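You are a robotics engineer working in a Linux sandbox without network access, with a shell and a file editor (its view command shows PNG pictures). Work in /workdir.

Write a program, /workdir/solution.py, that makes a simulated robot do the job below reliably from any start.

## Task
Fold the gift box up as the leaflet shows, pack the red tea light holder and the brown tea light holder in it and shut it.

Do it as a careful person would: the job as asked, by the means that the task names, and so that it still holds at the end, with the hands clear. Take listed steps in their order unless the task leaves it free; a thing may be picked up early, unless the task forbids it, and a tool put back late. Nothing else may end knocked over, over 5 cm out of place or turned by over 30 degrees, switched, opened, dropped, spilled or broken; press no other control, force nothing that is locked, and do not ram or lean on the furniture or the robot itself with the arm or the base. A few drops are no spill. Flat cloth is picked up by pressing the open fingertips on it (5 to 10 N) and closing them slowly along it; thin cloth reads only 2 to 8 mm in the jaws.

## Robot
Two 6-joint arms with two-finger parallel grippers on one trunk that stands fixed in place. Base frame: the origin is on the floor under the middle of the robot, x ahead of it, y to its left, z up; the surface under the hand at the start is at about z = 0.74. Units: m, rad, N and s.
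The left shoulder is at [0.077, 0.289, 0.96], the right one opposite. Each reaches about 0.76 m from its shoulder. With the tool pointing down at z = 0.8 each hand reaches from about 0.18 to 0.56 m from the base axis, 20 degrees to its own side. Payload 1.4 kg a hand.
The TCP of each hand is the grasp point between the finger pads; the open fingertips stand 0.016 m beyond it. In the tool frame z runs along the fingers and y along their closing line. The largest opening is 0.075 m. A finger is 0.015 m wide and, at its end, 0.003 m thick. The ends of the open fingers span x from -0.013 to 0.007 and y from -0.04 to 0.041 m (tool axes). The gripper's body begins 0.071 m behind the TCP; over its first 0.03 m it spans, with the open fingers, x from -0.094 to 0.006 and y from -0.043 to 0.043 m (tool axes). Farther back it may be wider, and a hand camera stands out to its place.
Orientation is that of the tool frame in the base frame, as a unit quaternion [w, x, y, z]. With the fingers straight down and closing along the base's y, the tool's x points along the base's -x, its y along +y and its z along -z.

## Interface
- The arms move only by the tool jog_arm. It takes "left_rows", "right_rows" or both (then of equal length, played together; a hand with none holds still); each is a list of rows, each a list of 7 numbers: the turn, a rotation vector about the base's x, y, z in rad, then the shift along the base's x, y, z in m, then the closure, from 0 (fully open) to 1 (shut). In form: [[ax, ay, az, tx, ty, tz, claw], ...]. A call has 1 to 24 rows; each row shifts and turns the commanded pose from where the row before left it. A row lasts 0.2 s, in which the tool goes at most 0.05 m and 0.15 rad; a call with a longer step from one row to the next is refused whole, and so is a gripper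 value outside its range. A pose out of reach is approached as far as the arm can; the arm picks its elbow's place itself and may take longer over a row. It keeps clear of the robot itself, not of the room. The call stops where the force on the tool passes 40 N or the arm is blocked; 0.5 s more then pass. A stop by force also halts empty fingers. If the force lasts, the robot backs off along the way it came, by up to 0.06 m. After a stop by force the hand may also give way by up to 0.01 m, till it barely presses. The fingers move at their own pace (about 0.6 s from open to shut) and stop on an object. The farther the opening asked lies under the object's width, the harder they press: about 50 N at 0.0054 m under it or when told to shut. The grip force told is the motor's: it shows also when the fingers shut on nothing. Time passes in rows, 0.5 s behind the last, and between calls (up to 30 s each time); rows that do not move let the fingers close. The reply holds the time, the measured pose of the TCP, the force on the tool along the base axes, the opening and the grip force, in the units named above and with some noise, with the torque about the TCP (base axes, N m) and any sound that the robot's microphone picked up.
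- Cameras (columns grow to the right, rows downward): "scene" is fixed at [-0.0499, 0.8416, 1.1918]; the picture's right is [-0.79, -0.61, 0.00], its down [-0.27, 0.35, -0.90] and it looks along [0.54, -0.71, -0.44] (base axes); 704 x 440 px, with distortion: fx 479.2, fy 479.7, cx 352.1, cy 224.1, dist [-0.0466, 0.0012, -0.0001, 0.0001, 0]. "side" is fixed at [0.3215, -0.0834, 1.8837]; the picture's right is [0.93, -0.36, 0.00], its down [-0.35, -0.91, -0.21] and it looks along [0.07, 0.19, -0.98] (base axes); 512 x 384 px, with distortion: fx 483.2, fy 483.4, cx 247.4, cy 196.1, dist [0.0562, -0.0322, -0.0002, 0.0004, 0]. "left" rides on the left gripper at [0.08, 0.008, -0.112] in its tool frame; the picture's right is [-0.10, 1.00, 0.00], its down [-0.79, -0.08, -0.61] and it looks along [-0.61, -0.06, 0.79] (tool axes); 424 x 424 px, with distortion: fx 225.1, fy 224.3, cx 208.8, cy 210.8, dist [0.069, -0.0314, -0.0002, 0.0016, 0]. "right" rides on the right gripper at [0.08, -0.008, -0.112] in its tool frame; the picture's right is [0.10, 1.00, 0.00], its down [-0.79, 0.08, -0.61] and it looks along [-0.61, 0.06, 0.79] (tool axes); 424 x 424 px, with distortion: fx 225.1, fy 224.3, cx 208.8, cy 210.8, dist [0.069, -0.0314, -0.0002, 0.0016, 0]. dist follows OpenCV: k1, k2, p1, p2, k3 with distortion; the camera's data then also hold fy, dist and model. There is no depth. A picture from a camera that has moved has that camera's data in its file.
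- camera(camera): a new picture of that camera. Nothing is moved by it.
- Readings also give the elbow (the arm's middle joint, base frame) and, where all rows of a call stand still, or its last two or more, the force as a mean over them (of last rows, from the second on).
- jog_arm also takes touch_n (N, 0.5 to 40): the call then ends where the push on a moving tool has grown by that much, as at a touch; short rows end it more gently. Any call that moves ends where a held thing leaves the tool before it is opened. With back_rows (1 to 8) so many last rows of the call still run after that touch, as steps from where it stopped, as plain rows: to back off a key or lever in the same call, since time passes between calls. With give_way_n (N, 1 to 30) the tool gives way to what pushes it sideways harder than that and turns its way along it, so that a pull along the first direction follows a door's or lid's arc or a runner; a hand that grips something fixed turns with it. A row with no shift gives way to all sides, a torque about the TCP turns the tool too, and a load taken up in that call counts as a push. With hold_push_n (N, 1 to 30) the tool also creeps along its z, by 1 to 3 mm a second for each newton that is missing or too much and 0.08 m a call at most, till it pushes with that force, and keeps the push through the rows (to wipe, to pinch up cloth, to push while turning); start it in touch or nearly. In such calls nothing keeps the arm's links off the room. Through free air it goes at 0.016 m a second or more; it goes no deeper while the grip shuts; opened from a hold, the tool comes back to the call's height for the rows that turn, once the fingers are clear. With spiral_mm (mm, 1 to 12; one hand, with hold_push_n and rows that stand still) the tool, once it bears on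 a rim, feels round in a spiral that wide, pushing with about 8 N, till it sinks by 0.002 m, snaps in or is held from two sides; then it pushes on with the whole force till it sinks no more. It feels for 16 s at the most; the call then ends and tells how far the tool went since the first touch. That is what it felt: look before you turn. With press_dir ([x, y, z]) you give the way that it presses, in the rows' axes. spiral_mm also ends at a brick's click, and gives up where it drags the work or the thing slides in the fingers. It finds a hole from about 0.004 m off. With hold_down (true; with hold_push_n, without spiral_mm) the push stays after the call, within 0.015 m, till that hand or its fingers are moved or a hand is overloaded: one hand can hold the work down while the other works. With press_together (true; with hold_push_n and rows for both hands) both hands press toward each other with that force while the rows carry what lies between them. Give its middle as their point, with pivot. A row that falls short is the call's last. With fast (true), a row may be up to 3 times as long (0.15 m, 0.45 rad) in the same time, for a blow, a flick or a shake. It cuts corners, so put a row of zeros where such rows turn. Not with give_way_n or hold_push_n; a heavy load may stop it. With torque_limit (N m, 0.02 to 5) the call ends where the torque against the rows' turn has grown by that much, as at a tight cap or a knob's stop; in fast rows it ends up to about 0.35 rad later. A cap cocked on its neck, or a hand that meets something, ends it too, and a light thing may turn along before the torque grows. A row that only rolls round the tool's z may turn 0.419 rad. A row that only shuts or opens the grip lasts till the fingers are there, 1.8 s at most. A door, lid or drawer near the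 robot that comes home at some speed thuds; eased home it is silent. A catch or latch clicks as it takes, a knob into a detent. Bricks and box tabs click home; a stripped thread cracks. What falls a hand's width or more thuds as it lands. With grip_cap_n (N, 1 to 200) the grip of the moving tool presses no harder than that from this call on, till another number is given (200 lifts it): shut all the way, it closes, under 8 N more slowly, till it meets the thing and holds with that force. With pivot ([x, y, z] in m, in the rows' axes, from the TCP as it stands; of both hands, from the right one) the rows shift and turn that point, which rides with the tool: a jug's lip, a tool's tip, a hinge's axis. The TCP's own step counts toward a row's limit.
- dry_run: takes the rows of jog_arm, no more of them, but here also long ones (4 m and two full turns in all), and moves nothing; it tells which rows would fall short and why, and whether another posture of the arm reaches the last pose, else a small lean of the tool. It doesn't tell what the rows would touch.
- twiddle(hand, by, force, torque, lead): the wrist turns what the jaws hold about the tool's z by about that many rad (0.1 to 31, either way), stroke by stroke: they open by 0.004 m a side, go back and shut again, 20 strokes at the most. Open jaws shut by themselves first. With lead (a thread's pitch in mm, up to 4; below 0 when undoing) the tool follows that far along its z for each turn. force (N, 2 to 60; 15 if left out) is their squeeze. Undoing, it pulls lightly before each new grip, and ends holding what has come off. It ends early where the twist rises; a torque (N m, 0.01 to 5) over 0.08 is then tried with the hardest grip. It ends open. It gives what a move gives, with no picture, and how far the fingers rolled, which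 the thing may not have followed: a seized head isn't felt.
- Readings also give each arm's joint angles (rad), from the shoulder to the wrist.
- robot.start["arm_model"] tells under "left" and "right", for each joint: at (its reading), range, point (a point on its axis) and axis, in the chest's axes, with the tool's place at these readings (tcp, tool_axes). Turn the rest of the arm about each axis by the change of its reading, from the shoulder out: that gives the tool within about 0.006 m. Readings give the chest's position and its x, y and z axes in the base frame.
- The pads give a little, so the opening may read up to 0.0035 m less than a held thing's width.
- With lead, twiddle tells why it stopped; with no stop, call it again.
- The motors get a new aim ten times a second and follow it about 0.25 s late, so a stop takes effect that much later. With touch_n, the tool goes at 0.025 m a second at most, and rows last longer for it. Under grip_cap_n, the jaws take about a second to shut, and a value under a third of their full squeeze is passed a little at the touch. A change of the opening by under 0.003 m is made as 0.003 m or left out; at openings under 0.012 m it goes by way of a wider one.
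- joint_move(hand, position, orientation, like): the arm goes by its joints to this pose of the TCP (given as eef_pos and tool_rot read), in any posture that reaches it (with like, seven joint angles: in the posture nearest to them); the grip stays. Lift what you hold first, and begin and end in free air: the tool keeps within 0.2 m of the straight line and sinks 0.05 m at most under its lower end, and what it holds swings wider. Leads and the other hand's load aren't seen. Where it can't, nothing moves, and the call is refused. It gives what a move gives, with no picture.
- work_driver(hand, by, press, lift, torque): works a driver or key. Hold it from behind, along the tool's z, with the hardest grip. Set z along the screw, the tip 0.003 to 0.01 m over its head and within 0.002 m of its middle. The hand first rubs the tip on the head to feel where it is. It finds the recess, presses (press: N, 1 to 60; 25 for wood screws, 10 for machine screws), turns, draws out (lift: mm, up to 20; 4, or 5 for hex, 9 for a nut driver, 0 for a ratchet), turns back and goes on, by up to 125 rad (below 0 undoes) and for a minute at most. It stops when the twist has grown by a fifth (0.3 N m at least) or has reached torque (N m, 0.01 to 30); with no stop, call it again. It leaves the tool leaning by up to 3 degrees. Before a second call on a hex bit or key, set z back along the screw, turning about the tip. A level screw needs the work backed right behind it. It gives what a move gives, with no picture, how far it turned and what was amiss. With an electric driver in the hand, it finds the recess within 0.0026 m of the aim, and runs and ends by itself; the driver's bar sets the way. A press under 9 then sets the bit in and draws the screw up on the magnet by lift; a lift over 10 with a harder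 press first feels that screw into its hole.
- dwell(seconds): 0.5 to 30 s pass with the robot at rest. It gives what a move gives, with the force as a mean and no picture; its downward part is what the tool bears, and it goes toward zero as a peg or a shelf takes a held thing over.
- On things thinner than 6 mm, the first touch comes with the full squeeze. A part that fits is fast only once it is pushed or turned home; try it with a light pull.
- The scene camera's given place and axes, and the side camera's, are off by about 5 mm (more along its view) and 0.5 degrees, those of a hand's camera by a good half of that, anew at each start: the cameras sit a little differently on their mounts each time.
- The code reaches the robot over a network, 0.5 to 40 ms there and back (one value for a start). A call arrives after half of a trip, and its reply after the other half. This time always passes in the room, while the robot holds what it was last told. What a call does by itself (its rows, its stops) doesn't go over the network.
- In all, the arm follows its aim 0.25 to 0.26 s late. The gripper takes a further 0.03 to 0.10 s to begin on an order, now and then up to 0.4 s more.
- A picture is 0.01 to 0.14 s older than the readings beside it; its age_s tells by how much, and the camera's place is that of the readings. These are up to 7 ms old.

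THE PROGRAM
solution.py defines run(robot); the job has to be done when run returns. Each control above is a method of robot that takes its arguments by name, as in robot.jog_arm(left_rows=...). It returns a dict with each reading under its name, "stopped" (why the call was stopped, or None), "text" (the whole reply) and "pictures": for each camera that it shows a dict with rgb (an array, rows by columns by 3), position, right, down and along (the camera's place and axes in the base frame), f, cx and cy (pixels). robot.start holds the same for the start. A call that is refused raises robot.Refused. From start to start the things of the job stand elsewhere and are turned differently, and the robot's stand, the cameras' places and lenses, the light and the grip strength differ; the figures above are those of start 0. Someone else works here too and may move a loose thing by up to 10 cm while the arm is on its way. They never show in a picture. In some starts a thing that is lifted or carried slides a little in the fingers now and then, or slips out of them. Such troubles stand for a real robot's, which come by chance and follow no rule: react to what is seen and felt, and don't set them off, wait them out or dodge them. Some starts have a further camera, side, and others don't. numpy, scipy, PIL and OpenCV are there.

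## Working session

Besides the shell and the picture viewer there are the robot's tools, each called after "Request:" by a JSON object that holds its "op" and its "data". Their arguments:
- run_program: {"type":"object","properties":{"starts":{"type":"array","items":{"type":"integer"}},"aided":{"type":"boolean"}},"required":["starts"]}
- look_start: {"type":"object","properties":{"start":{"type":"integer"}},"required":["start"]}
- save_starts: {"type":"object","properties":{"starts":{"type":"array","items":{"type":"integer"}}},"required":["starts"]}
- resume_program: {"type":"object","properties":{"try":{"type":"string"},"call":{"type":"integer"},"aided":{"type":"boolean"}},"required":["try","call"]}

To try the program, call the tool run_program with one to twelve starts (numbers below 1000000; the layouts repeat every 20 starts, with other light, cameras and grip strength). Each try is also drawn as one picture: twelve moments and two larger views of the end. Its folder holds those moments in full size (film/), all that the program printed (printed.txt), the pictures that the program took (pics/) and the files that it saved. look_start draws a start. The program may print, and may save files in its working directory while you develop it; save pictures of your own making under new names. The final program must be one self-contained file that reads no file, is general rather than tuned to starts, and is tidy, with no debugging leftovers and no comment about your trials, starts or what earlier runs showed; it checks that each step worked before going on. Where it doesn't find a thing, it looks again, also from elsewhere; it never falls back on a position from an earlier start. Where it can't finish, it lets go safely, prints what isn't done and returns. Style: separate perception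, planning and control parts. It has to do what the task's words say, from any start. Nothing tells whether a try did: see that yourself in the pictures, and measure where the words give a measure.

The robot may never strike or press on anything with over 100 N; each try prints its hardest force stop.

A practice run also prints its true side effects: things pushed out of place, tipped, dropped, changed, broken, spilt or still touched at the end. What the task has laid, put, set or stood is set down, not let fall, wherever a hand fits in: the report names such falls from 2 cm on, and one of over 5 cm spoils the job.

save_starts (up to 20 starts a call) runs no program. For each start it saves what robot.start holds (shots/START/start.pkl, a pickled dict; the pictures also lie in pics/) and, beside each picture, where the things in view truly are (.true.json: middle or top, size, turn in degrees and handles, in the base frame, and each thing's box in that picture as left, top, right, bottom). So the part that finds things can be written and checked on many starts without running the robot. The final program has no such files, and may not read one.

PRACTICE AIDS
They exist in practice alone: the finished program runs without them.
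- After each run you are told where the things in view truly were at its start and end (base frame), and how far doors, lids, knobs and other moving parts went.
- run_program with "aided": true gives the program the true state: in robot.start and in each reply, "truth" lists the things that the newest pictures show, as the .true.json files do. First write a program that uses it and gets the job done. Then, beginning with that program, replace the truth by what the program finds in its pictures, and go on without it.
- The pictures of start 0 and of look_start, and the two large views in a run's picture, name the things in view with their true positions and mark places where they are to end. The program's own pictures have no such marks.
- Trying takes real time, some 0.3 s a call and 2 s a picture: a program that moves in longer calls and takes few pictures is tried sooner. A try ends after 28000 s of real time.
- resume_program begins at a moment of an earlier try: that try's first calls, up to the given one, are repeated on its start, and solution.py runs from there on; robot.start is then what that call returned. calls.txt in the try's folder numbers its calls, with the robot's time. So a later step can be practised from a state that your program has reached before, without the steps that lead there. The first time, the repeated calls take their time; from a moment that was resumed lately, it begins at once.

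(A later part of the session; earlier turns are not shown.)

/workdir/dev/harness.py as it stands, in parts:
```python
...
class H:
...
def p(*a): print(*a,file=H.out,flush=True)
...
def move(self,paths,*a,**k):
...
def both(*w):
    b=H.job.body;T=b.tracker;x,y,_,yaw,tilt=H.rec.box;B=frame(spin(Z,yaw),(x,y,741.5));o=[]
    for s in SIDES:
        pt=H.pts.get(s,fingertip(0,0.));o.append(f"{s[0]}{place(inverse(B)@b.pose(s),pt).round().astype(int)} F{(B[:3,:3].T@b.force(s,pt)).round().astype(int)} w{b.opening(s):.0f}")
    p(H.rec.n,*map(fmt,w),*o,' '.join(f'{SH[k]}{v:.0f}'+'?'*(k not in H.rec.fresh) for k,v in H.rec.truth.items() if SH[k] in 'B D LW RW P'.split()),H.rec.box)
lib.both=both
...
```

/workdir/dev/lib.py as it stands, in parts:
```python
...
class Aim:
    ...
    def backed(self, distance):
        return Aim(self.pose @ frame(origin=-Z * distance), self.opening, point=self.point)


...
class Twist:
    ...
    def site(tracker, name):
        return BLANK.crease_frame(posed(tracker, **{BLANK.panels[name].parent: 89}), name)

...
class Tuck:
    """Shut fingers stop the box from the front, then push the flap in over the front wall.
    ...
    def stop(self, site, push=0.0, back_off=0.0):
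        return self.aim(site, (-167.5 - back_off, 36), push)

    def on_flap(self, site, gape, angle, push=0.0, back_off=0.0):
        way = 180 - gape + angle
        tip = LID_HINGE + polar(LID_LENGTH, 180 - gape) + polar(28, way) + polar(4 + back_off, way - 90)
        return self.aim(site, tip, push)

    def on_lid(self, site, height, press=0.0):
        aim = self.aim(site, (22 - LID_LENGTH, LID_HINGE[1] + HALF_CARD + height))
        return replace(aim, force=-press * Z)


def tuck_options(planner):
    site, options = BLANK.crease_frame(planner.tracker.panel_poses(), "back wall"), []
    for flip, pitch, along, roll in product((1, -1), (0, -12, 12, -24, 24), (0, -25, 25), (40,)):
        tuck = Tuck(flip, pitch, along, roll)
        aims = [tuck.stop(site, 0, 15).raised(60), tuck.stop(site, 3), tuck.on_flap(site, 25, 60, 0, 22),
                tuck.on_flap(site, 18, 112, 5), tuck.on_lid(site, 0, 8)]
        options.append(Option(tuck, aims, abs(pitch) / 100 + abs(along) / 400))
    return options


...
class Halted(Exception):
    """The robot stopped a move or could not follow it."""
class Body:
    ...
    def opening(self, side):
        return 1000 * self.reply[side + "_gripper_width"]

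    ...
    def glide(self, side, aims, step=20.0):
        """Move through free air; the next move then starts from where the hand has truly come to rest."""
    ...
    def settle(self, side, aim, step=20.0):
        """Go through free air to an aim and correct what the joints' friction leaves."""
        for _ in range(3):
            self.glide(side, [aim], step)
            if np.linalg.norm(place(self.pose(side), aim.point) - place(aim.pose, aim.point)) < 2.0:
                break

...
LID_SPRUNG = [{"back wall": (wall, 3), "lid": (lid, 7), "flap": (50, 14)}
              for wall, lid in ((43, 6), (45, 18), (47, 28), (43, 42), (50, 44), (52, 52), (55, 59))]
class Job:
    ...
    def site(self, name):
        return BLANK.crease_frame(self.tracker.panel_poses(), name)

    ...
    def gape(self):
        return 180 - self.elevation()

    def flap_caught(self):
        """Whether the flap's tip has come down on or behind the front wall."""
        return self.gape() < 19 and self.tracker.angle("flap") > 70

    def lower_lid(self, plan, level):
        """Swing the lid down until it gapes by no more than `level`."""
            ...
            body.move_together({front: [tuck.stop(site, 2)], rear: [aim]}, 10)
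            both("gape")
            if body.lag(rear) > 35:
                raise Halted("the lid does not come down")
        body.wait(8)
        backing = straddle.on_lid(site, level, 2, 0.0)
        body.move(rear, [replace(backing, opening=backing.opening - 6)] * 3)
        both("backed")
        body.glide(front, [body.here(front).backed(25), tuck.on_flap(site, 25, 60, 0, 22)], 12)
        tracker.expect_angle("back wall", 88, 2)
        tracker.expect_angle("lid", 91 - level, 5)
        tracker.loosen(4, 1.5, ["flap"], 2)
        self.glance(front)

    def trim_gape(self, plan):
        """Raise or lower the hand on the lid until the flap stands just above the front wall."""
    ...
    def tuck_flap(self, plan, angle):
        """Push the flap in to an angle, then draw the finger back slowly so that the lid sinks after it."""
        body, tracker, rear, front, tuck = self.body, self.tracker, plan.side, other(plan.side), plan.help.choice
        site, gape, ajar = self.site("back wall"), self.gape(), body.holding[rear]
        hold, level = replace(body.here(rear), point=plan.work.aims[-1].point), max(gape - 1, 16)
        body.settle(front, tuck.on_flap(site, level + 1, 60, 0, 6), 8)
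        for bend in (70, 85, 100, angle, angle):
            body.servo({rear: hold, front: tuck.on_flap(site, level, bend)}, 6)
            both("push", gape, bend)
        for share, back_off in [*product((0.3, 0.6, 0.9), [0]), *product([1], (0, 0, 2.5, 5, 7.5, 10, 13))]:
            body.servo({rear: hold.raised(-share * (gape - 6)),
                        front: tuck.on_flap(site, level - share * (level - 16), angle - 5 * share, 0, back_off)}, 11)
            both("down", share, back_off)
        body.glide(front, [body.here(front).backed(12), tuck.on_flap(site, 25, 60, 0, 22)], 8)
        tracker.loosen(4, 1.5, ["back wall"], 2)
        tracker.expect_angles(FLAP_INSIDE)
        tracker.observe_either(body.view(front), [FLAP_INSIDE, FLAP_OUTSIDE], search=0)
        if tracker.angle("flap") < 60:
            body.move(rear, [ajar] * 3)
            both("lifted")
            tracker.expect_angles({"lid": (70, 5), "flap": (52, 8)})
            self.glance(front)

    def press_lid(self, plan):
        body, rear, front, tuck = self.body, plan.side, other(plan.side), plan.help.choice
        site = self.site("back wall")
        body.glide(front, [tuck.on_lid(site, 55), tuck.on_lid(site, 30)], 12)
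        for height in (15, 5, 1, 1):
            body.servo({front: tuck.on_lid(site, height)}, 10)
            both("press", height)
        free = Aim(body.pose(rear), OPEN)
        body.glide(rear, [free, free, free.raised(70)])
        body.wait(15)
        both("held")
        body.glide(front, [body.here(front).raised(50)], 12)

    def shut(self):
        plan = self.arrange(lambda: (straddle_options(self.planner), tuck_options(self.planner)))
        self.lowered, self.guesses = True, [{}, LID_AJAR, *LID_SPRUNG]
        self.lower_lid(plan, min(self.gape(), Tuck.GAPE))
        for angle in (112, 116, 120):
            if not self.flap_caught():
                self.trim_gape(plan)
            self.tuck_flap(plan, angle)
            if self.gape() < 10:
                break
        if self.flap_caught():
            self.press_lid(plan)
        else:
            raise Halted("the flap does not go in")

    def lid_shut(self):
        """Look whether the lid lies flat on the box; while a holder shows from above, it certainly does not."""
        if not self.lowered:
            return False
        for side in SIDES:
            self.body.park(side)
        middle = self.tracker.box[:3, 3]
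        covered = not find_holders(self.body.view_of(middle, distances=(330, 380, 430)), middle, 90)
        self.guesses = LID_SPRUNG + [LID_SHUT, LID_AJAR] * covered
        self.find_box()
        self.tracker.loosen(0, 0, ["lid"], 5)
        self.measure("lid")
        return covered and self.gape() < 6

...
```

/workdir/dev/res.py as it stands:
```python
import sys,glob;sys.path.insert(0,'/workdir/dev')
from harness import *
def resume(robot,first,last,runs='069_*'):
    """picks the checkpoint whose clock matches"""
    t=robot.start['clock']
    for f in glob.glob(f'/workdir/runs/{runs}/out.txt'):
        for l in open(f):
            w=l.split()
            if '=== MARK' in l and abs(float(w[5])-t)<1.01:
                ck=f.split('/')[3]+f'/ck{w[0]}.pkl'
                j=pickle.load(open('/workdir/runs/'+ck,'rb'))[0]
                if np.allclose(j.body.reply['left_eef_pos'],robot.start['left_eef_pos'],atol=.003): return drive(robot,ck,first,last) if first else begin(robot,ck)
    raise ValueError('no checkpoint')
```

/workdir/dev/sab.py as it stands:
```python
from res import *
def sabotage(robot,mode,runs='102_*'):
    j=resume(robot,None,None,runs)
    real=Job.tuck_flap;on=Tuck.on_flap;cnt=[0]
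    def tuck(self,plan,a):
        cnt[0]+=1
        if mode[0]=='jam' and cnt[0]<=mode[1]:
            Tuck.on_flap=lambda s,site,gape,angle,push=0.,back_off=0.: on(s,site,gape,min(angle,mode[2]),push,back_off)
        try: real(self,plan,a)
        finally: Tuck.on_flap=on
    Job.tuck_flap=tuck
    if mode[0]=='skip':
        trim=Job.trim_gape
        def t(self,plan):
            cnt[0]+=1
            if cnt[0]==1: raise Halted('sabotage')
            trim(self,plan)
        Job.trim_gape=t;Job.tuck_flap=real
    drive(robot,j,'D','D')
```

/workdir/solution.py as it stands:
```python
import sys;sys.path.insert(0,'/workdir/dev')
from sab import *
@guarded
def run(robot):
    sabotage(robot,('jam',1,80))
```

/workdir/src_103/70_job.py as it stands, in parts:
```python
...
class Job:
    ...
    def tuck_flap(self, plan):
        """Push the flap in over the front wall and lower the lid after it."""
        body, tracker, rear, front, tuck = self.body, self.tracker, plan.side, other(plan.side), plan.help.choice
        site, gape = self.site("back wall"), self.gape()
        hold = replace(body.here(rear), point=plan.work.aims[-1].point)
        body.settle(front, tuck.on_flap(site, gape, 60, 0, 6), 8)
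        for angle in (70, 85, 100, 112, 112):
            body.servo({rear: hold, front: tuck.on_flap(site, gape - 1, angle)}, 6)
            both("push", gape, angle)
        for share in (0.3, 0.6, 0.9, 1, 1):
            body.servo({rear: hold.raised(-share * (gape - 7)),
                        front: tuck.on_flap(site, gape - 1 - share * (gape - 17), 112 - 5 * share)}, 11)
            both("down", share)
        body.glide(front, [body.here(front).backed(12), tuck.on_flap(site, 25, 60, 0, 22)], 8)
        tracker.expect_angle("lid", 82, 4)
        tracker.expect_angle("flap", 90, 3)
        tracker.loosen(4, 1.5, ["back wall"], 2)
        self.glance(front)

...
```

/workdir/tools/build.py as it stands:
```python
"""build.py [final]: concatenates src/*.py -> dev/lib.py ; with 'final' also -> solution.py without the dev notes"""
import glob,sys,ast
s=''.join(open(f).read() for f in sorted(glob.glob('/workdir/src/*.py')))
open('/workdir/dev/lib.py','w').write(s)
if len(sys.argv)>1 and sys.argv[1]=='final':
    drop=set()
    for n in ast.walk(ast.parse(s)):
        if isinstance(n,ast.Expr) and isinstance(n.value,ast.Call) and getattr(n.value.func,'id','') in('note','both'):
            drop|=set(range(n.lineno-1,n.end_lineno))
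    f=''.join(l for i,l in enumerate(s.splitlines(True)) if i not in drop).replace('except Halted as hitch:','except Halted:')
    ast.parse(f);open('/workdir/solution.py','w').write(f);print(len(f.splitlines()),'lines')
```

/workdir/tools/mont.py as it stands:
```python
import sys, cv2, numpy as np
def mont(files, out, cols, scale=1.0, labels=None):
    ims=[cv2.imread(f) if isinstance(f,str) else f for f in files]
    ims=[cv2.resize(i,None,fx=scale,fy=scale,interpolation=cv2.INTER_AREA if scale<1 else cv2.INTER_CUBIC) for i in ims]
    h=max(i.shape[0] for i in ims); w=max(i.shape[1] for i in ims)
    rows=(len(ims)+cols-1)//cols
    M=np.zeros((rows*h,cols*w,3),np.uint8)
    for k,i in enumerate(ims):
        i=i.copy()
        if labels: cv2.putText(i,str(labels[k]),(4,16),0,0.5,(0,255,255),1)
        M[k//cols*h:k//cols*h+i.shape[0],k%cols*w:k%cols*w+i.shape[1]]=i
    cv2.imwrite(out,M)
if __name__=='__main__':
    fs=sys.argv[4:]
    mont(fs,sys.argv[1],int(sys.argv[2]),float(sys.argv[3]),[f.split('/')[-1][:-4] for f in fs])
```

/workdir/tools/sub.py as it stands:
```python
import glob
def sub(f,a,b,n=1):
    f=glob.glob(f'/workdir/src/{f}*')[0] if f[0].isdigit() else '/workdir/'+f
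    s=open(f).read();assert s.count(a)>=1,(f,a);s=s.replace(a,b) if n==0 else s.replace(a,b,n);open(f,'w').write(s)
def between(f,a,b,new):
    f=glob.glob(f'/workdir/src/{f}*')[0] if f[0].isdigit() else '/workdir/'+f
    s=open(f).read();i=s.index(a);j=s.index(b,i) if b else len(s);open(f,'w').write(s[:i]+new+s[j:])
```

Request:
{"op": "resume_program", "data": {"try": "102_start124", "call": 847, "aided": true}}

```text
start 124: the program ran to its end; ended at 2553 s after 164 calls; force stops 0; side effects: none; picture: runs/110_start124/film.png
truly, at the start (base frame, m): gift box middle [0.27, 0.182, 0.741], turned 11.0 degrees; tea light holder middle [0.357, -0.089, 0.749], turned -14.0 degrees; gift box inside top [0.27, 0.184, 0.743], turned 11.0 degrees; tea light holder middle [0.524, -0.117, 0.749], turned 139.0 degrees; pepper mill leaflet middle [0.533, -0.458, 0.887], turned -90.0 degrees; mill foot middle [0.405, -0.458, 0.827], turned -90.0 degrees; gift box right back ear middle [0.36, 0.306, 0.741], turned to 0.0 degrees (shut 90.0, open 0.0); gift box leaflet middle [0.532, 0.202, 0.887], turned -90.0 degrees; gift box back wall middle [0.251, 0.286, 0.741], turned to -0.0 degrees (shut 90.0, open 0.0); gift box right side middle [0.379, 0.203, 0.741], turned to 0.0 degrees (shut 90.0, open 0.0); mill knob middle [0.355, -0.338, 0.75], turned -90.0 degrees; gift box right lid wing middle [0.33, 0.406, 0.741], turned to 0.0 degrees (shut 90.0, open 0.0); gift box lid middle [0.232, 0.385, 0.741], turned to 0.0 degrees (shut 90.0, open 0.0); mill collar middle [0.255, -0.338, 0.748], turned -90.0 degrees; mill barrel middle [0.39, -0.663, 0.775], turned -90.0 degrees; gift box right front ear middle [0.399, 0.097, 0.741], turned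 to -0.0 degrees (shut 90.0, open 0.0)
truly, at the end (base frame, m): gift box middle [0.356, 0.043, 0.741], turned 9.0 degrees; tea light holder middle [0.317, 0.036, 0.752], turned 9.0 degrees; gift box inside top [0.356, 0.044, 0.743], turned 9.0 degrees; tea light holder middle [0.392, 0.051, 0.752], turned 102.0 degrees; gift box left lid wing middle [0.275, 0.034, 0.768], turned to 90.7 degrees (shut 90.0, open 0.0); gift box lid middle [0.355, 0.05, 0.786], turned to 94.9 degrees (shut 90.0, open 0.0); gift box left side middle [0.271, 0.029, 0.766], turned to 89.7 degrees (shut 90.0, open 0.0); gift box left back ear middle [0.285, 0.111, 0.766], turned to 89.4 degrees (shut 90.0, open 0.0); gift box wall top middle [0.369, -0.035, 0.789], turned to 91.0 degrees (shut 90.0, open 0.0); gift box back wall middle [0.343, 0.124, 0.766], turned to 87.6 degrees (shut 90.0, open 0.0); gift box lid flap middle [0.367, -0.027, 0.763], turned to 84.6 degrees (shut 90.0, open 0.0); gift box inner wall middle [0.368, -0.031, 0.766], turned to 88.3 degrees (shut 90.0, open 0.0); gift box front wall middle [0.369, -0.038, 0.766], turned to 89.4 degrees (shut 90.0, open 0.0); gift box right back ear middle [0.402, 0.13, 0.766], turned to 89.4 degrees (shut 90.0, open 0.0); gift box right lid wing middle [0.434, 0.06, 0.768], turned to 95.9 degrees (shut 90.0, open 0.0); gift box right side middle [0.442, 0.057, 0.766], turned to 89.7 degrees (shut 90.0, open 0.0)
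truly, parts that move: gift box right back ear turns from 90 (shut) to 0 (open) degrees: 0 at the start, 0 to 90.2 on the way, 89.4 at the end; gift box back wall turns from 90 (shut) to 0 (open) degrees: -0 at the start, -0 to 90.5 on the way, 87.6 at the end; gift box right side turns from 90 (shut) to 0 (open) degrees: 0 at the start, 0 to 89.7 on the way, 89.7 at the end; gift box right lid wing turns from 90 (shut) to 0 (open) degrees: 0 at the start, 0 to 96.7 on the way, 95.9 at the end; gift box lid turns from 90 (shut) to 0 (open) degrees: 0 at the start, 0 to 94.9 on the way, 94.9 at the end; gift box right front ear turns from 90 (shut) to 0 (open) degrees: -0 at the start, -0 to -0 on the way, -0 at the end; gift box lid flap turns from 90 (shut) to 0 (open) degrees: 59.1 at the start, 46.8 to 117.5 on the way, 84.6 at the end; gift box left lid wing turns from 90 (shut) to 0 (open) degrees: 91.4 at the start, 90.7 to 91.4 on the way, 90.7 at the end
```

```bash
cd /workdir; tools/d 110_start124 | tail -n +24 | grep -v "j\[0 0 0\]" | cut -c1-110 | head -42
```

```text
881 down 1 5 l[-41 22 65] F[1 -10 -15] w58 r[-16 -83 66] F[0 2 1] w0 B90 D75 P84 (359, 68, 0, 3.0)
882 down 1 7.5 l[-41 21 65] F[2 -9 -17] w58 r[-17 -82 70] F[0 1 1] w0 B90 D75 P84 (359, 66, 0, 2.0)
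883 down 1 10 l[-41 21 66] F[2 -9 -18] w58 r[-15 -83 71] F[1 0 1] w0 B90 D75 P84 (359, 66, 0, 2.0)
884 down 1 13 l[-42 22 66] F[2 -7 -19] w58 r[-13 -84 74] F[0 -1 1] w0 B90 D75 P84 (360, 65, 0, 2.0)
886 look r q0.82/0.98 j[-3 8 0] D=78~(75) P=90(83) LF=83~(90?) LB=84(90) RB=85(90) err [-11 -2 -1]
886 look r q0.85/0.98 j[-3 8 0] D=81(75) P=28~(83) LF=83~(90?) LB=84(90) RB=85(90) err [-11 -2 -1]
887 lifted l[-42 26 107] F[1 -2 -12] w57 r[-16 -75 114] F[0 0 0] w0 B84 D65 P61 (355, 52, 0, 5.0)
888 look r q0.80/0.97 j[1 14 -1] D=62~(65) P=52~(61) LF=84~(90) LB=84(89) RB=85(89) err [-10 -4 -1]
889 trimmed -8.6 l[-39 25 104] F[1 -4 -13] w57 r[-16 -76 113] F[0 0 0] w0 B84 D65 P61 (355, 52, 0, 5.0)
891 trimmed -8.1 l[-39 25 99] F[2 -5 -14] w57 r[-16 -77 113] F[0 0 0] w0 B84 D65 P61 (355, 52, 0, 5.0)
893 trimmed -7.8 l[-39 22 100] F[2 -6 -16] w57 r[-16 -77 113] F[0 0 0] w0 B89 D65 P61 (355, 52, 0, 5.0)
896 push 23.5 70 l[-37 11 116] F[1 -2 -11] w57 r[-12 -83 91] F[0 1 -1] w0 B85 D71 P64 (355, 51, 0, 6.0)
897 push 23.5 85 l[-42 9 119] F[0 0 -10] w57 r[-12 -81 82] F[0 1 -1] w0 B85 D73 P72 (355, 54, 0, 6.0)
898 push 23.5 100 l[-43 2 120] F[1 1 -10] w57 r[-13 -81 80] F[0 1 -2] w0 B85 D73 P73 (354, 61, 0, 6.0)
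899 push 23.5 116 l[-40 -8 122] F[1 1 -10] w57 r[-12 -83 76] F[0 1 -1] w0 B85 D75 P73 (352, 70, 0, 5.0)
900 push 23.5 116 l[-37 -9 123] F[1 0 -10] w57 r[-12 -83 77] F[0 1 -1] w0 B85 D74 P73 (352, 71, 0, 6.0)
901 down 0.3 0 l[-37 -4 116] F[1 -4 -15] w57 r[-11 -83 75] F[0 1 -1] w0 B85 D75 P73 (352, 71, 0, 6.0)
902 down 0.6 0 l[-37 -5 107] F[1 -4 -16] w57 r[-11 -83 68] F[0 -1 0] w0 B87 D84 P61 (352, 71, 0, 6.0)
903 down 0.9 0 l[-37 -5 105] F[2 -6 -17] w57 r[-11 -88 64] F[0 -1 0] w0 B88 D86 P52 (352, 71, 0, 6.0)
904 down 1 0 l[-37 -6 105] F[2 -7 -17] w57 r[-11 -89 61] F[0 0 0] w0 B89 D86 P48 (352, 71, 0, 6.0)
905 down 1 0 l[-37 -7 105] F[2 -7 -17] w57 r[-11 -89 61] F[0 0 0] w0 B90 D85 P47 (352, 71, 0, 6.0)
906 down 1 2.5 l[-37 -7 105] F[2 -7 -17] w57 r[-13 -90 61] F[0 0 0] w0 B90 D85 P47 (352, 71, 0, 6.0)
907 down 1 5 l[-38 -7 105] F[2 -6 -17] w57 r[-9 -91 61] F[0 0 0] w0 B90 D85 P47 (352, 71, 0, 6.0)
908 down 1 7.5 l[-37 -7 105] F[2 -6 -17] w57 r[-12 -97 57] F[0 -1 0] w0 B90 D85 P47 (352, 71, 0, 6.0)
909 down 1 10 l[-37 -7 105] F[2 -5 -17] w57 r[-13 -98 59] F[0 -1 1] w0 B90 D85 P47 (352, 71, 0, 6.0)
910 down 1 13 l[-38 -7 105] F[2 -5 -17] w57 r[-11 -101 62] F[0 -1 1] w0 B90 D85 P47 (352, 71, 0, 6.0)
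912 look r q0.77/0.97 j[0 -16 -1] B=85(90) D=91~(85) P=90(47) LF=83~(90?) LB=84(90) RB=84(90) err [-9 -9 -1]
912 look r q0.83/0.96 j[4 -16 -2] P=38~(47) LF=84~(90?) LB=84(90) RB=84(90) err [-10 -9 -2]
913 lifted l[-37 -1 101] F[1 -3 -16] w57 r[-15 -120 110] F[0 0 0] w0 B87 D87 P47 (352, 71, 0, 6.0)
914 look r q0.86/0.97 j[-4 -1 1] D=85~(87) P=43~(47) LF=82~(90?) LB=84(89) RB=84(89) err [-9 -7 -2]
914 HITCH the flap does not go in | r [-3.7 -138.4 90.8] F[0 0 0] f1 w0 g0 | RB89 B87 R89 D87 RF90? LB89 F89 L
920 look l q0.66/0.86 j[8 -2 0] D=63~(52) P=71~(52) LF=66~(90) R=101~(89) err [-16 22 -2]
920 look l q0.88/0.91 j[5 27 0] D=53~(52) P=50~(52) LF=77~(90) R=85(89) err [-10 -6 -2]
920 look l q0.87/0.91 j[5 26 0] D=52~(52) P=54~(52) LF=77~(90) R=85(89) err [-10 -5 -2]
927 look l q0.89/0.92 j[0 3 0] D=53~(52) P=55~(52) LF=80~(90?) err [-9 -9 -2]
927 look l q0.89/0.92 j[0 2 0] D=53~(52) P=56~(52) LF=79~(90?) err [-9 -9 -2]
927 look l q0.82/0.91 j[1 1 -1] D=55~(52) P=41~(52) LF=79~(90?) err [-10 -7 -1]
929 look l q0.90/0.94 j[-2 -1 1] D=55~(52) P=49~(52) LF=74~(90?) err [-8 -9 -2]
931 look l q0.78/0.90 j[0 0 -1] D=54(52) P=53(52) LF=79~(90?) err [-8 -8 -2]
931 plan left 1.0 Straddle(flip=1, pitch=0, along=0, roll=-32) Tuck(flip=1, pitch=0, along=0, roll=40) | l [-9
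934 look r q0.81/0.95 j[1 -2 0] LF=81(90?) err [-8 -6 -2]
940 look l q0.66/0.96 j[2 1 2] err [-9 -7 -1]
```

```bash
cd /workdir; grep -E "^ *88[2-9]" runs/110_start124/calls.txt | cut -c1-330; P=runs/110_start124; python3 tools/mont.py view/m.png 4 0.45 $P/look886.jpg $P/look888.jpg $P/look890.jpg $P/look912.jpg
```

```text
882 2309.3 s jog_arm
883 2310.2 s jog_arm
884 2311.2 s jog_arm
885 2312.9 s jog_arm
886 2312.9 s camera
887 2316.4 s jog_arm
888 2316.4 s camera
889 2318.5 s jog_arm
```

View /workdir/view/m.png

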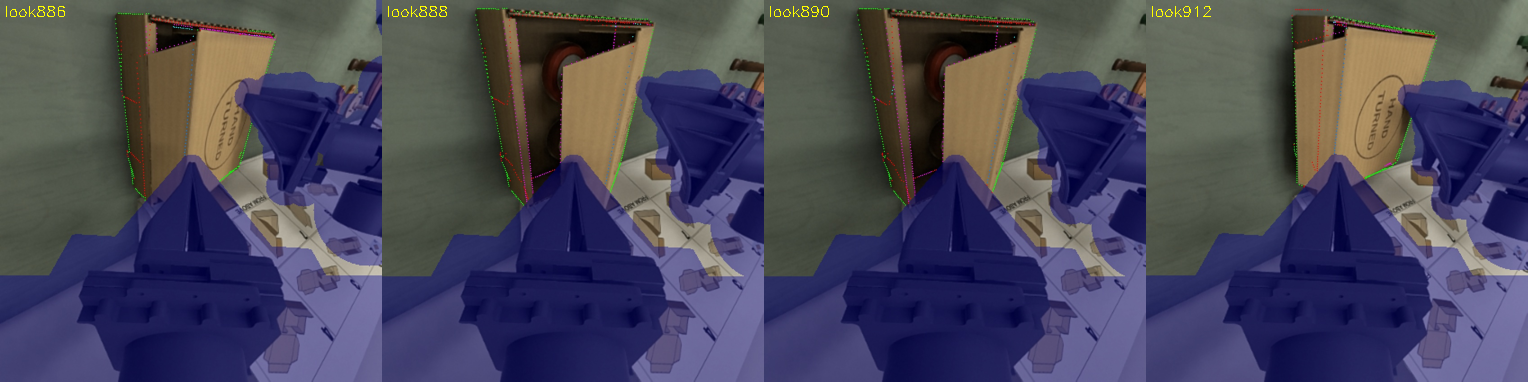

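```bash
cd /workdir; PYTHONPATH=tools python3 - <<'E'
from sub import *
sub('50','''    def on_lid(self, site, height, press=0.0):
        aim = self.aim''','''    def clear(self, site):
        return self.on_flap(site, 25, 60, 0, 22)

    def on_lid(self, site, height, press=0.0):
        aim = self.aim''')
sub('50','''tuck.stop(site, 3), tuck.on_flap(site, 25, 60, 0, 22),
                tuck.on_flap(site, 18, 112, 5), tuck.on_lid(site, 0, 8)]''','''tuck.stop(site, 3), tuck.clear(site),
                tuck.on_flap(site, 18, 112, 5), tuck.on_lid(site, 0, 8)]''')
sub('70','''backed(25), tuck.on_flap(site, 25, 60, 0, 22)], 12)''','''backed(25), tuck.clear(site)], 12)''')
sub('70','''        site, gape, ajar = self.site("back wall"), self.gape(), body.holding[rear]
''','''        site, gape = self.site("back wall"), self.gape()
''')
sub('70','''        body.settle(front, tuck.on_flap(site, level + 1, 60, 0, 6), 8)
''','''        body.glide(front, [tuck.clear(site)], 12)
        body.settle(front, tuck.on_flap(site, level + 1, 60, 0, 6), 8)
''')
sub('70','''tuck.on_flap(site, 25, 60, 0, 22)], 8)''','''tuck.clear(site), tuck.on_lid(site, 65)], 8)''')
between('70','''            body.move(rear, [ajar] * 3)''','''    def press_lid''','''            raise Halted("the flap has slid down outside the front wall")

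''')
sub('70','''        body.glide(front, [tuck.on_lid(site, 55), tuck.on_lid(site, 30)], 12)''','''        body.glide(front, [tuck.on_lid(site, 30)], 12)''')
between('70','''        self.lower_lid(plan, min(''','''    def lid_shut''','''        self.lower_lid(plan, min(self.gape(), Tuck.GAPE))
        if not self.flap_caught():
            self.trim_gape(plan)
        for angle in (112, 116, 120):
            self.tuck_flap(plan, angle)
            if self.gape() < 10:
                break
        self.press_lid(plan)

''')
sub('dev/harness.py',''' w{b.opening(s):.0f}")
    p(H.rec.n,*map(fmt,w),*o''',''' f{np.linalg.norm(b.reply[s+'_wrist_force']):.0f} w{b.opening(s):.0f}")
    p(H.rec.n,*map(fmt,w),*o''')
E
python3 tools/build.py; sed -i "s/('jam',1,80)/('jam',2,80)/" solution.py
```

```text
(no output)
```

Request:
{"op": "resume_program", "data": {"try": "102_start124", "call": 847, "aided": true}}

```text
start 124: the program ran to its end; ended at 2520 s after 136 calls; force stops 0; side effects: none; picture: runs/111_start124/film.png
truly, at the start (base frame, m): gift box middle [0.27, 0.182, 0.741], turned 11.0 degrees; tea light holder middle [0.357, -0.089, 0.749], turned -14.0 degrees; gift box inside top [0.27, 0.184, 0.743], turned 11.0 degrees; tea light holder middle [0.524, -0.117, 0.749], turned 139.0 degrees; pepper mill leaflet middle [0.533, -0.458, 0.887], turned -90.0 degrees; mill foot middle [0.405, -0.458, 0.827], turned -90.0 degrees; gift box right back ear middle [0.36, 0.306, 0.741], turned to 0.0 degrees (shut 90.0, open 0.0); gift box leaflet middle [0.532, 0.202, 0.887], turned -90.0 degrees; gift box back wall middle [0.251, 0.286, 0.741], turned to -0.0 degrees (shut 90.0, open 0.0); gift box right side middle [0.379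, 0.203, 0.741], turned to 0.0 degrees (shut 90.0, open 0.0); mill knob middle [0.355, -0.338, 0.75], turned -90.0 degrees; gift box right lid wing middle [0.33, 0.406, 0.741], turned to 0.0 degrees (shut 90.0, open 0.0); gift box lid middle [0.232, 0.385, 0.741], turned to 0.0 degrees (shut 90.0, open 0.0); mill collar middle [0.255, -0.338, 0.748], turned -90.0 degrees; mill barrel middle [0.39, -0.663, 0.775], turned -90.0 degrees; gift box right front ear middle [0.399, 0.097, 0.741], turned to -0.0 degrees (shut 90.0, open 0.0)
truly, at the end (base frame, m): gift box middle [0.365, 0.046, 0.741], turned 3.0 degrees; tea light holder middle [0.326, 0.047, 0.752], turned 3.0 degrees; gift box inside top [0.365, 0.048, 0.743], turned 3.0 degrees; tea light holder middle [0.403, 0.053, 0.752], turned 96.0 degrees; gift box lid middle [0.365, 0.053, 0.786], turned to 94.6 degrees (shut 90.0, open 0.0); gift box left lid wing middle [0.284, 0.047, 0.768], turned to 90.9 degrees (shut 90.0, open 0.0); gift box wall top middle [0.369, -0.033, 0.789], turned to 90.9 degrees (shut 90.0, open 0.0); gift box left side middle [0.279, 0.042, 0.766], turned to 89.6 degrees (shut 90.0, open 0.0); gift box left back ear middle [0.302, 0.121, 0.766], turned to 89.4 degrees (shut 90.0, open 0.0); gift box back wall middle [0.361, 0.128, 0.766], turned to 87.7 degrees (shut 90.0, open 0.0); gift box lid flap middle [0.369, -0.024, 0.764], turned to 85.1 degrees (shut 90.0, open 0.0); gift box inner wall middle [0.369, -0.029, 0.766], turned to 88.2 degrees (shut 90.0, open 0.0); gift box front wall middle [0.369, -0.036, 0.766], turned to 89.4 degrees (shut 90.0, open 0.0); gift box right lid wing middle [0.445, 0.054, 0.768], turned to 96.2 degrees (shut 90.0, open 0.0); gift box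 right back ear middle [0.421, 0.127, 0.766], turned to 89.4 degrees (shut 90.0, open 0.0); gift box right side middle [0.452, 0.05, 0.766], turned to 89.6 degrees (shut 90.0, open 0.0)
truly, parts that move: gift box right back ear turns from 90 (shut) to 0 (open) degrees: 0 at the start, 0 to 90.1 on the way, 89.4 at the end; gift box back wall turns from 90 (shut) to 0 (open) degrees: -0 at the start, -0 to 90.5 on the way, 87.7 at the end; gift box right side turns from 90 (shut) to 0 (open) degrees: 0 at the start, 0 to 89.6 on the way, 89.6 at the end; gift box right lid wing turns from 90 (shut) to 0 (open) degrees: 0 at the start, 0 to 96.7 on the way, 96.2 at the end; gift box lid turns from 90 (shut) to 0 (open) degrees: 0 at the start, 0 to 94.6 on the way, 94.6 at the end; gift box right front ear turns from 90 (shut) to 0 (open) degrees: -0 at the start, -0 to -0 on the way, -0 at the end; gift box lid flap turns from 90 (shut) to 0 (open) degrees: 59.1 at the start, 34.4 to 106.7 on the way, 85.1 at the end; gift box left lid wing turns from 90 (shut) to 0 (open) degrees: 91.4 at the start, 90.9 to 91.4 on the way, 90.9 at the end
```

```bash
cd /workdir; tools/d 111_start124 | grep -vE "j\[0 0 0\]|push [0-9.]+ (70|85|100)|down 0.[36]|down 1 (2.5|7.5)" | sed -E 's/ (LF|LB|RB|RF)=[^ ]+//g' | cut -c1-110 | tail -n +9 | head -70
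```

```text
862 gape l[-39 26 83] F[0 0 -1] f5 w75 r[-13 -91 37] F[0 1 1] f1 w0 B90 D55 P59 (357, 73, 0, 2.0)
863 gape l[-40 22 76] F[0 1 -1] f3 w75 r[-13 -91 37] F[0 1 1] f2 w0 B90 D62 P59 (357, 73, 0, 2.0)
865 backed l[-39 24 68] F[0 0 -1] f5 w60 r[-13 -91 37] F[0 1 1] f2 w0 B90 D69 P59 (357, 73, 0, 2.0)
867 look r q0.82/0.97 j[-2 -4 -1] D=71~(69) err [-10 -4 -1]
874 push 19.8 112 l[-41 19 70] F[0 1 1] f2 w60 r[-14 -83 72] F[1 2 0] f3 w0 B90 D72 P82 (358, 73, 0, 2.0)
875 push 19.8 112 l[-41 19 69] F[0 1 2] f4 w60 r[-13 -83 72] F[1 2 0] f2 w0 B90 D72 P83 (358, 73, 0, 2.0)
878 down 0.9 0 l[-41 22 66] F[1 -3 -3] f10 w58 r[-11 -81 69] F[0 1 1] f2 w0 B90 D75 P85 (358, 71, 0, 3.0)
879 down 1 0 l[-41 21 66] F[1 -6 -7] f18 w58 r[-12 -82 67] F[0 1 0] f3 w0 B90 D75 P85 (358, 71, 0, 3.0)
880 down 1 0 l[-41 22 65] F[1 -9 -12] f19 w58 r[-14 -82 66] F[0 2 0] f4 w0 B90 D75 P85 (358, 70, 0, 3.0)
882 down 1 5 l[-41 22 65] F[2 -10 -16] f20 w58 r[-15 -82 66] F[0 2 0] f4 w0 B90 D75 P84 (360, 65, 0, 3.0)
884 down 1 10 l[-41 23 66] F[2 -7 -18] f21 w58 r[-17 -80 72] F[0 0 1] f5 w0 B90 D75 P84 (360, 64, 0, 3.0)
885 down 1 13 l[-42 22 66] F[2 -5 -19] f20 w58 r[-19 -83 72] F[0 -2 2] f1 w0 B90 D75 P84 (360, 64, 0, 3.0)
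887 look r q0.70/0.98 j[-4 8 0] D=77~(75) P=90(82) err [-10 0 -2]
893 push 13.3 116 l[-46 24 61] F[0 4 4] f2 w57 r[-11 -81 66] F[1 1 -2] f1 w0 B89 D83 P53 (361, 65, 0, 2.0)
894 push 13.3 116 l[-47 23 64] F[0 3 3] f3 w57 r[-11 -81 66] F[1 1 -2] f1 w0 B89 D83 P54 (361, 65, 0, 2.0)
897 down 0.9 0 l[-43 23 61] F[1 0 1] f9 w57 r[-11 -79 66] F[0 0 0] f2 w0 B88 D83 P58 (362, 62, 0, 1.0)
898 down 1 0 l[-43 24 60] F[1 0 1] f6 w57 r[-14 -78 66] F[0 0 1] f1 w0 B88 D84 P58 (363, 60, 0, 1.0)
899 down 1 0 l[-43 24 60] F[0 0 1] f6 w57 r[-14 -77 68] F[0 0 0] f6 w0 B88 D84 P58 (363, 59, 0, 1.0)
901 down 1 5 l[-43 23 60] F[0 1 0] f3 w57 r[-14 -79 68] F[0 0 1] f1 w0 B89 D84 P58 (363, 59, 0, 1.0)
903 down 1 10 l[-43 23 60] F[-1 3 1] f2 w57 r[-12 -84 72] F[0 0 0] f8 w0 B89 D84 P58 (363, 59, 0, 1.0)
904 down 1 13 l[-44 23 59] F[-1 4 1] f4 w57 r[-11 -87 72] F[0 0 0] f8 w0 B89 D84 P58 (363, 59, 0, 1.0)
906 look r q0.68/0.97 j[2 11 -3] D=82~(84) P=90(58) err [-13 -6 -1]
906 look r q0.79/0.98 j[2 7 -1] P=55~(58) err [-13 -2 -1]
906 HITCH the flap has slid down outside the front wall | r [-0.1 -43.6 113. ] F[0 0 0] f3 w0 g0 | RB90 B89 R8
913 look l q0.92/0.91 j[-3 8 -1] P=55~(58) err [-10 -7 -1]
913 look l q0.88/0.88 j[-4 8 0] P=88~(58) err [-10 -7 -1]
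913 look l q0.60/0.87 j[-2 32 1] F=93~(89) B=57(87) D=60~(78) P=67~(58) err [-11 -31 -1]
919 look l q0.79/0.90 j[-1 1 1] D=48~(52) P=75~(63) err [-9 -7 -1]
919 look l q0.86/0.91 j[-2 0 1] D=50~(52) P=66~(63) err [-8 -7 -1]
919 look l q0.74/0.86 j[-2 -2 -2] B=55(49) D=78~(52) P=60~(63) err [-9 -4 -1]
921 look l q0.88/0.94 j[-2 -1 0] D=52~(52) P=64~(63) err [-7 -7 -1]
923 look l q0.73/0.90 j[1 0 0] D=52(52) P=65(63) err [-7 -6 -1]
923 plan left 0.9 Straddle(flip=1, pitch=0, along=30, roll=-32) Tuck(flip=1, pitch=0, along=0, roll=40) | l [-
926 look r q0.75/0.93 j[2 -4 2] err [-8 -5 -1]
931 look l q0.72/0.98 j[2 0 0] err [-9 -6 -2]
932 gape l[-39 109 84] F[0 3 2] f5 w75 r[-11 -92 39] F[0 1 0] f2 w0 B49 D50 P63 (363, 62, 0, 2.0)
933 gape l[-39 79 84] F[0 2 2] f2 w75 r[-11 -92 39] F[0 1 0] f2 w0 B62 D54 P63 (363, 62, 0, 2.0)
934 gape l[-39 59 83] F[0 3 2] f3 w75 r[-11 -92 39] F[0 1 0] f2 w0 B73 D58 P63 (363, 62, 0, 2.0)
935 gape l[-39 42 82] F[0 4 3] f1 w75 r[-11 -92 39] F[0 1 0] f1 w0 B81 D60 P63 (363, 62, 0, 2.0)
936 gape l[-40 26 82] F[0 3 3] f2 w75 r[-11 -92 39] F[0 1 0] f2 w0 B84 D64 P63 (363, 62, 0, 2.0)
937 gape l[-40 14 83] F[0 0 1] f5 w75 r[-11 -92 39] F[0 1 0] f1 w0 B90 D61 P63 (363, 62, 0, 2.0)
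939 backed l[-40 23 67] F[0 0 0] f3 w57 r[-11 -91 38] F[0 1 0] f2 w0 B90 D71 P63 (364, 61, 0, 2.0)
941 look r q0.81/0.96 j[-3 -5 -1] D=74~(71) err [-10 -4 -1]
942 trimmed 4.6 l[-40 24 67] F[0 1 2] f1 w57 r[-17 -103 113] F[0 0 0] f2 w0 B90 D71 P63 (364, 60, 0, 2.0)
944 trimmed 3.5 l[-40 26 69] F[0 3 4] f1 w57 r[-17 -98 113] F[0 0 0] f1 w0 B89 D71 P63 (363, 56, 0, 3.0)
945 look r q0.78/0.96 j[0 3 -1] err [-10 -1 -1]
951 push 20.1 112 l[-41 23 71] F[1 2 3] f4 w57 r[-12 -70 66] F[0 4 -1] f6 w0 B86 D79 P98 (362, 56, 0, 4.0)
952 push 20.1 112 l[-40 23 71] F[1 1 2] f2 w57 r[-11 -68 68] F[0 4 -1] f8 w0 B86 D78 P103 (362, 57, 0, 4.0)
955 down 0.9 0 l[-40 22 64] F[1 -5 -3] f11 w58 r[-12 -69 61] F[0 4 0] f2 w0 B87 D80 P104 (363, 57, 0, 4.0)
956 down 1 0 l[-41 21 63] F[1 -8 -6] f14 w58 r[-13 -71 59] F[-1 3 1] f3 w0 B87 D82 P102 (363, 57, 0, 4.0)
957 down 1 0 l[-40 22 60] F[1 -9 -8] f14 w58 r[-14 -72 58] F[-1 3 2] f4 w0 B87 D85 P98 (363, 56, 0, 4.0)
959 down 1 5 l[-40 27 52] F[0 4 1] f2 w57 r[-14 -54 66] F[0 0 0] f2 w0 B88 D95 P85 (366, 45, 0, 3.0)
961 down 1 10 l[-43 35 55] F[0 4 4] f3 w57 r[-14 -70 62] F[0 -1 1] f7 w0 B88 D95 P85 (365, 46, 0, 3.0)
962 down 1 13 l[-41 32 58] F[0 4 4] f2 w57 r[-12 -73 61] F[0 -1 1] f2 w0 B88 D95 P85 (365, 46, 0, 3.0)
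964 look r q0.74/0.97 j[0 10 0] D=89~(95) P=90(85) err [-12 -1 -1]
966 press 15 l[-41 32 58] F[0 4 4] f3 w57 r[-12 -51 66] F[0 1 -1] f2 w0 B88 D95 P85 (365, 46, 0, 3.0)
967 press 5 l[-41 32 58] F[0 4 4] f2 w57 r[-13 -50 54] F[0 1 -1] f2 w0 B88 D95 P85 (365, 46, 0, 3.0)
968 press 1 l[-41 32 58] F[0 4 4] f2 w57 r[-13 -50 50] F[0 1 -1] f1 w0 B88 D95 P85 (365, 46, 0, 3.0)
969 press 1 l[-41 32 58] F[0 4 4] f1 w57 r[-13 -49 49] F[0 1 -1] f2 w0 B88 D95 P85 (365, 46, 0, 3.0)
971 held l[-41 62 105] F[0 0 0] f1 w75 r[-13 -50 48] F[0 1 -1] f1 w0 B88 D95 P85 (365, 46, 0, 3.0)
978 look l q0.73/0.89 j[-6 4 0] B=90~(88) D=66~(95) P=84~(85) err [-8 -5 -1]
978 look l q0.89/0.91 j[-5 3 0] B=91~(88) D=81~(95) P=68~(85) err [-9 -4 -1]
978 look l q0.93/0.91 j[-5 5 0] err [-8 -6 -1]
978 look l q0.92/0.91 j[-6 5 0] D=87(95) P=89~(85) err [-8 -5 -1]
980 look l q0.87/0.89 j[1 1 0] D=89~(95) err [-9 -7 -1]
982 look l q0.83/0.94 j[-1 1 1] D=91(95) err [-9 -7 -1]
982 === MARK D t 2519 RB89 B88 R90 D95 RF90 LB89 F89 L90 LF90 T91 I88 P85 (365, 46, 0, 3.0)
wall 150 MB 192 clock 2519.0 n 983
```

```bash
cd /workdir
python3 tools/build.py final; cp solution.py final_c.py; python3 -m pyflakes solution.py 2>/dev/null | head; awk 'length>120' solution.py | wc -l; cat dev/whole.py; cp dev/whole.py solution.py
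```

```text
2728 lines
0
import sys;sys.path.insert(0,'/workdir/dev')
from harness import *
@guarded
def run(robot):
    H.cheat=False
    drive(robot)
```

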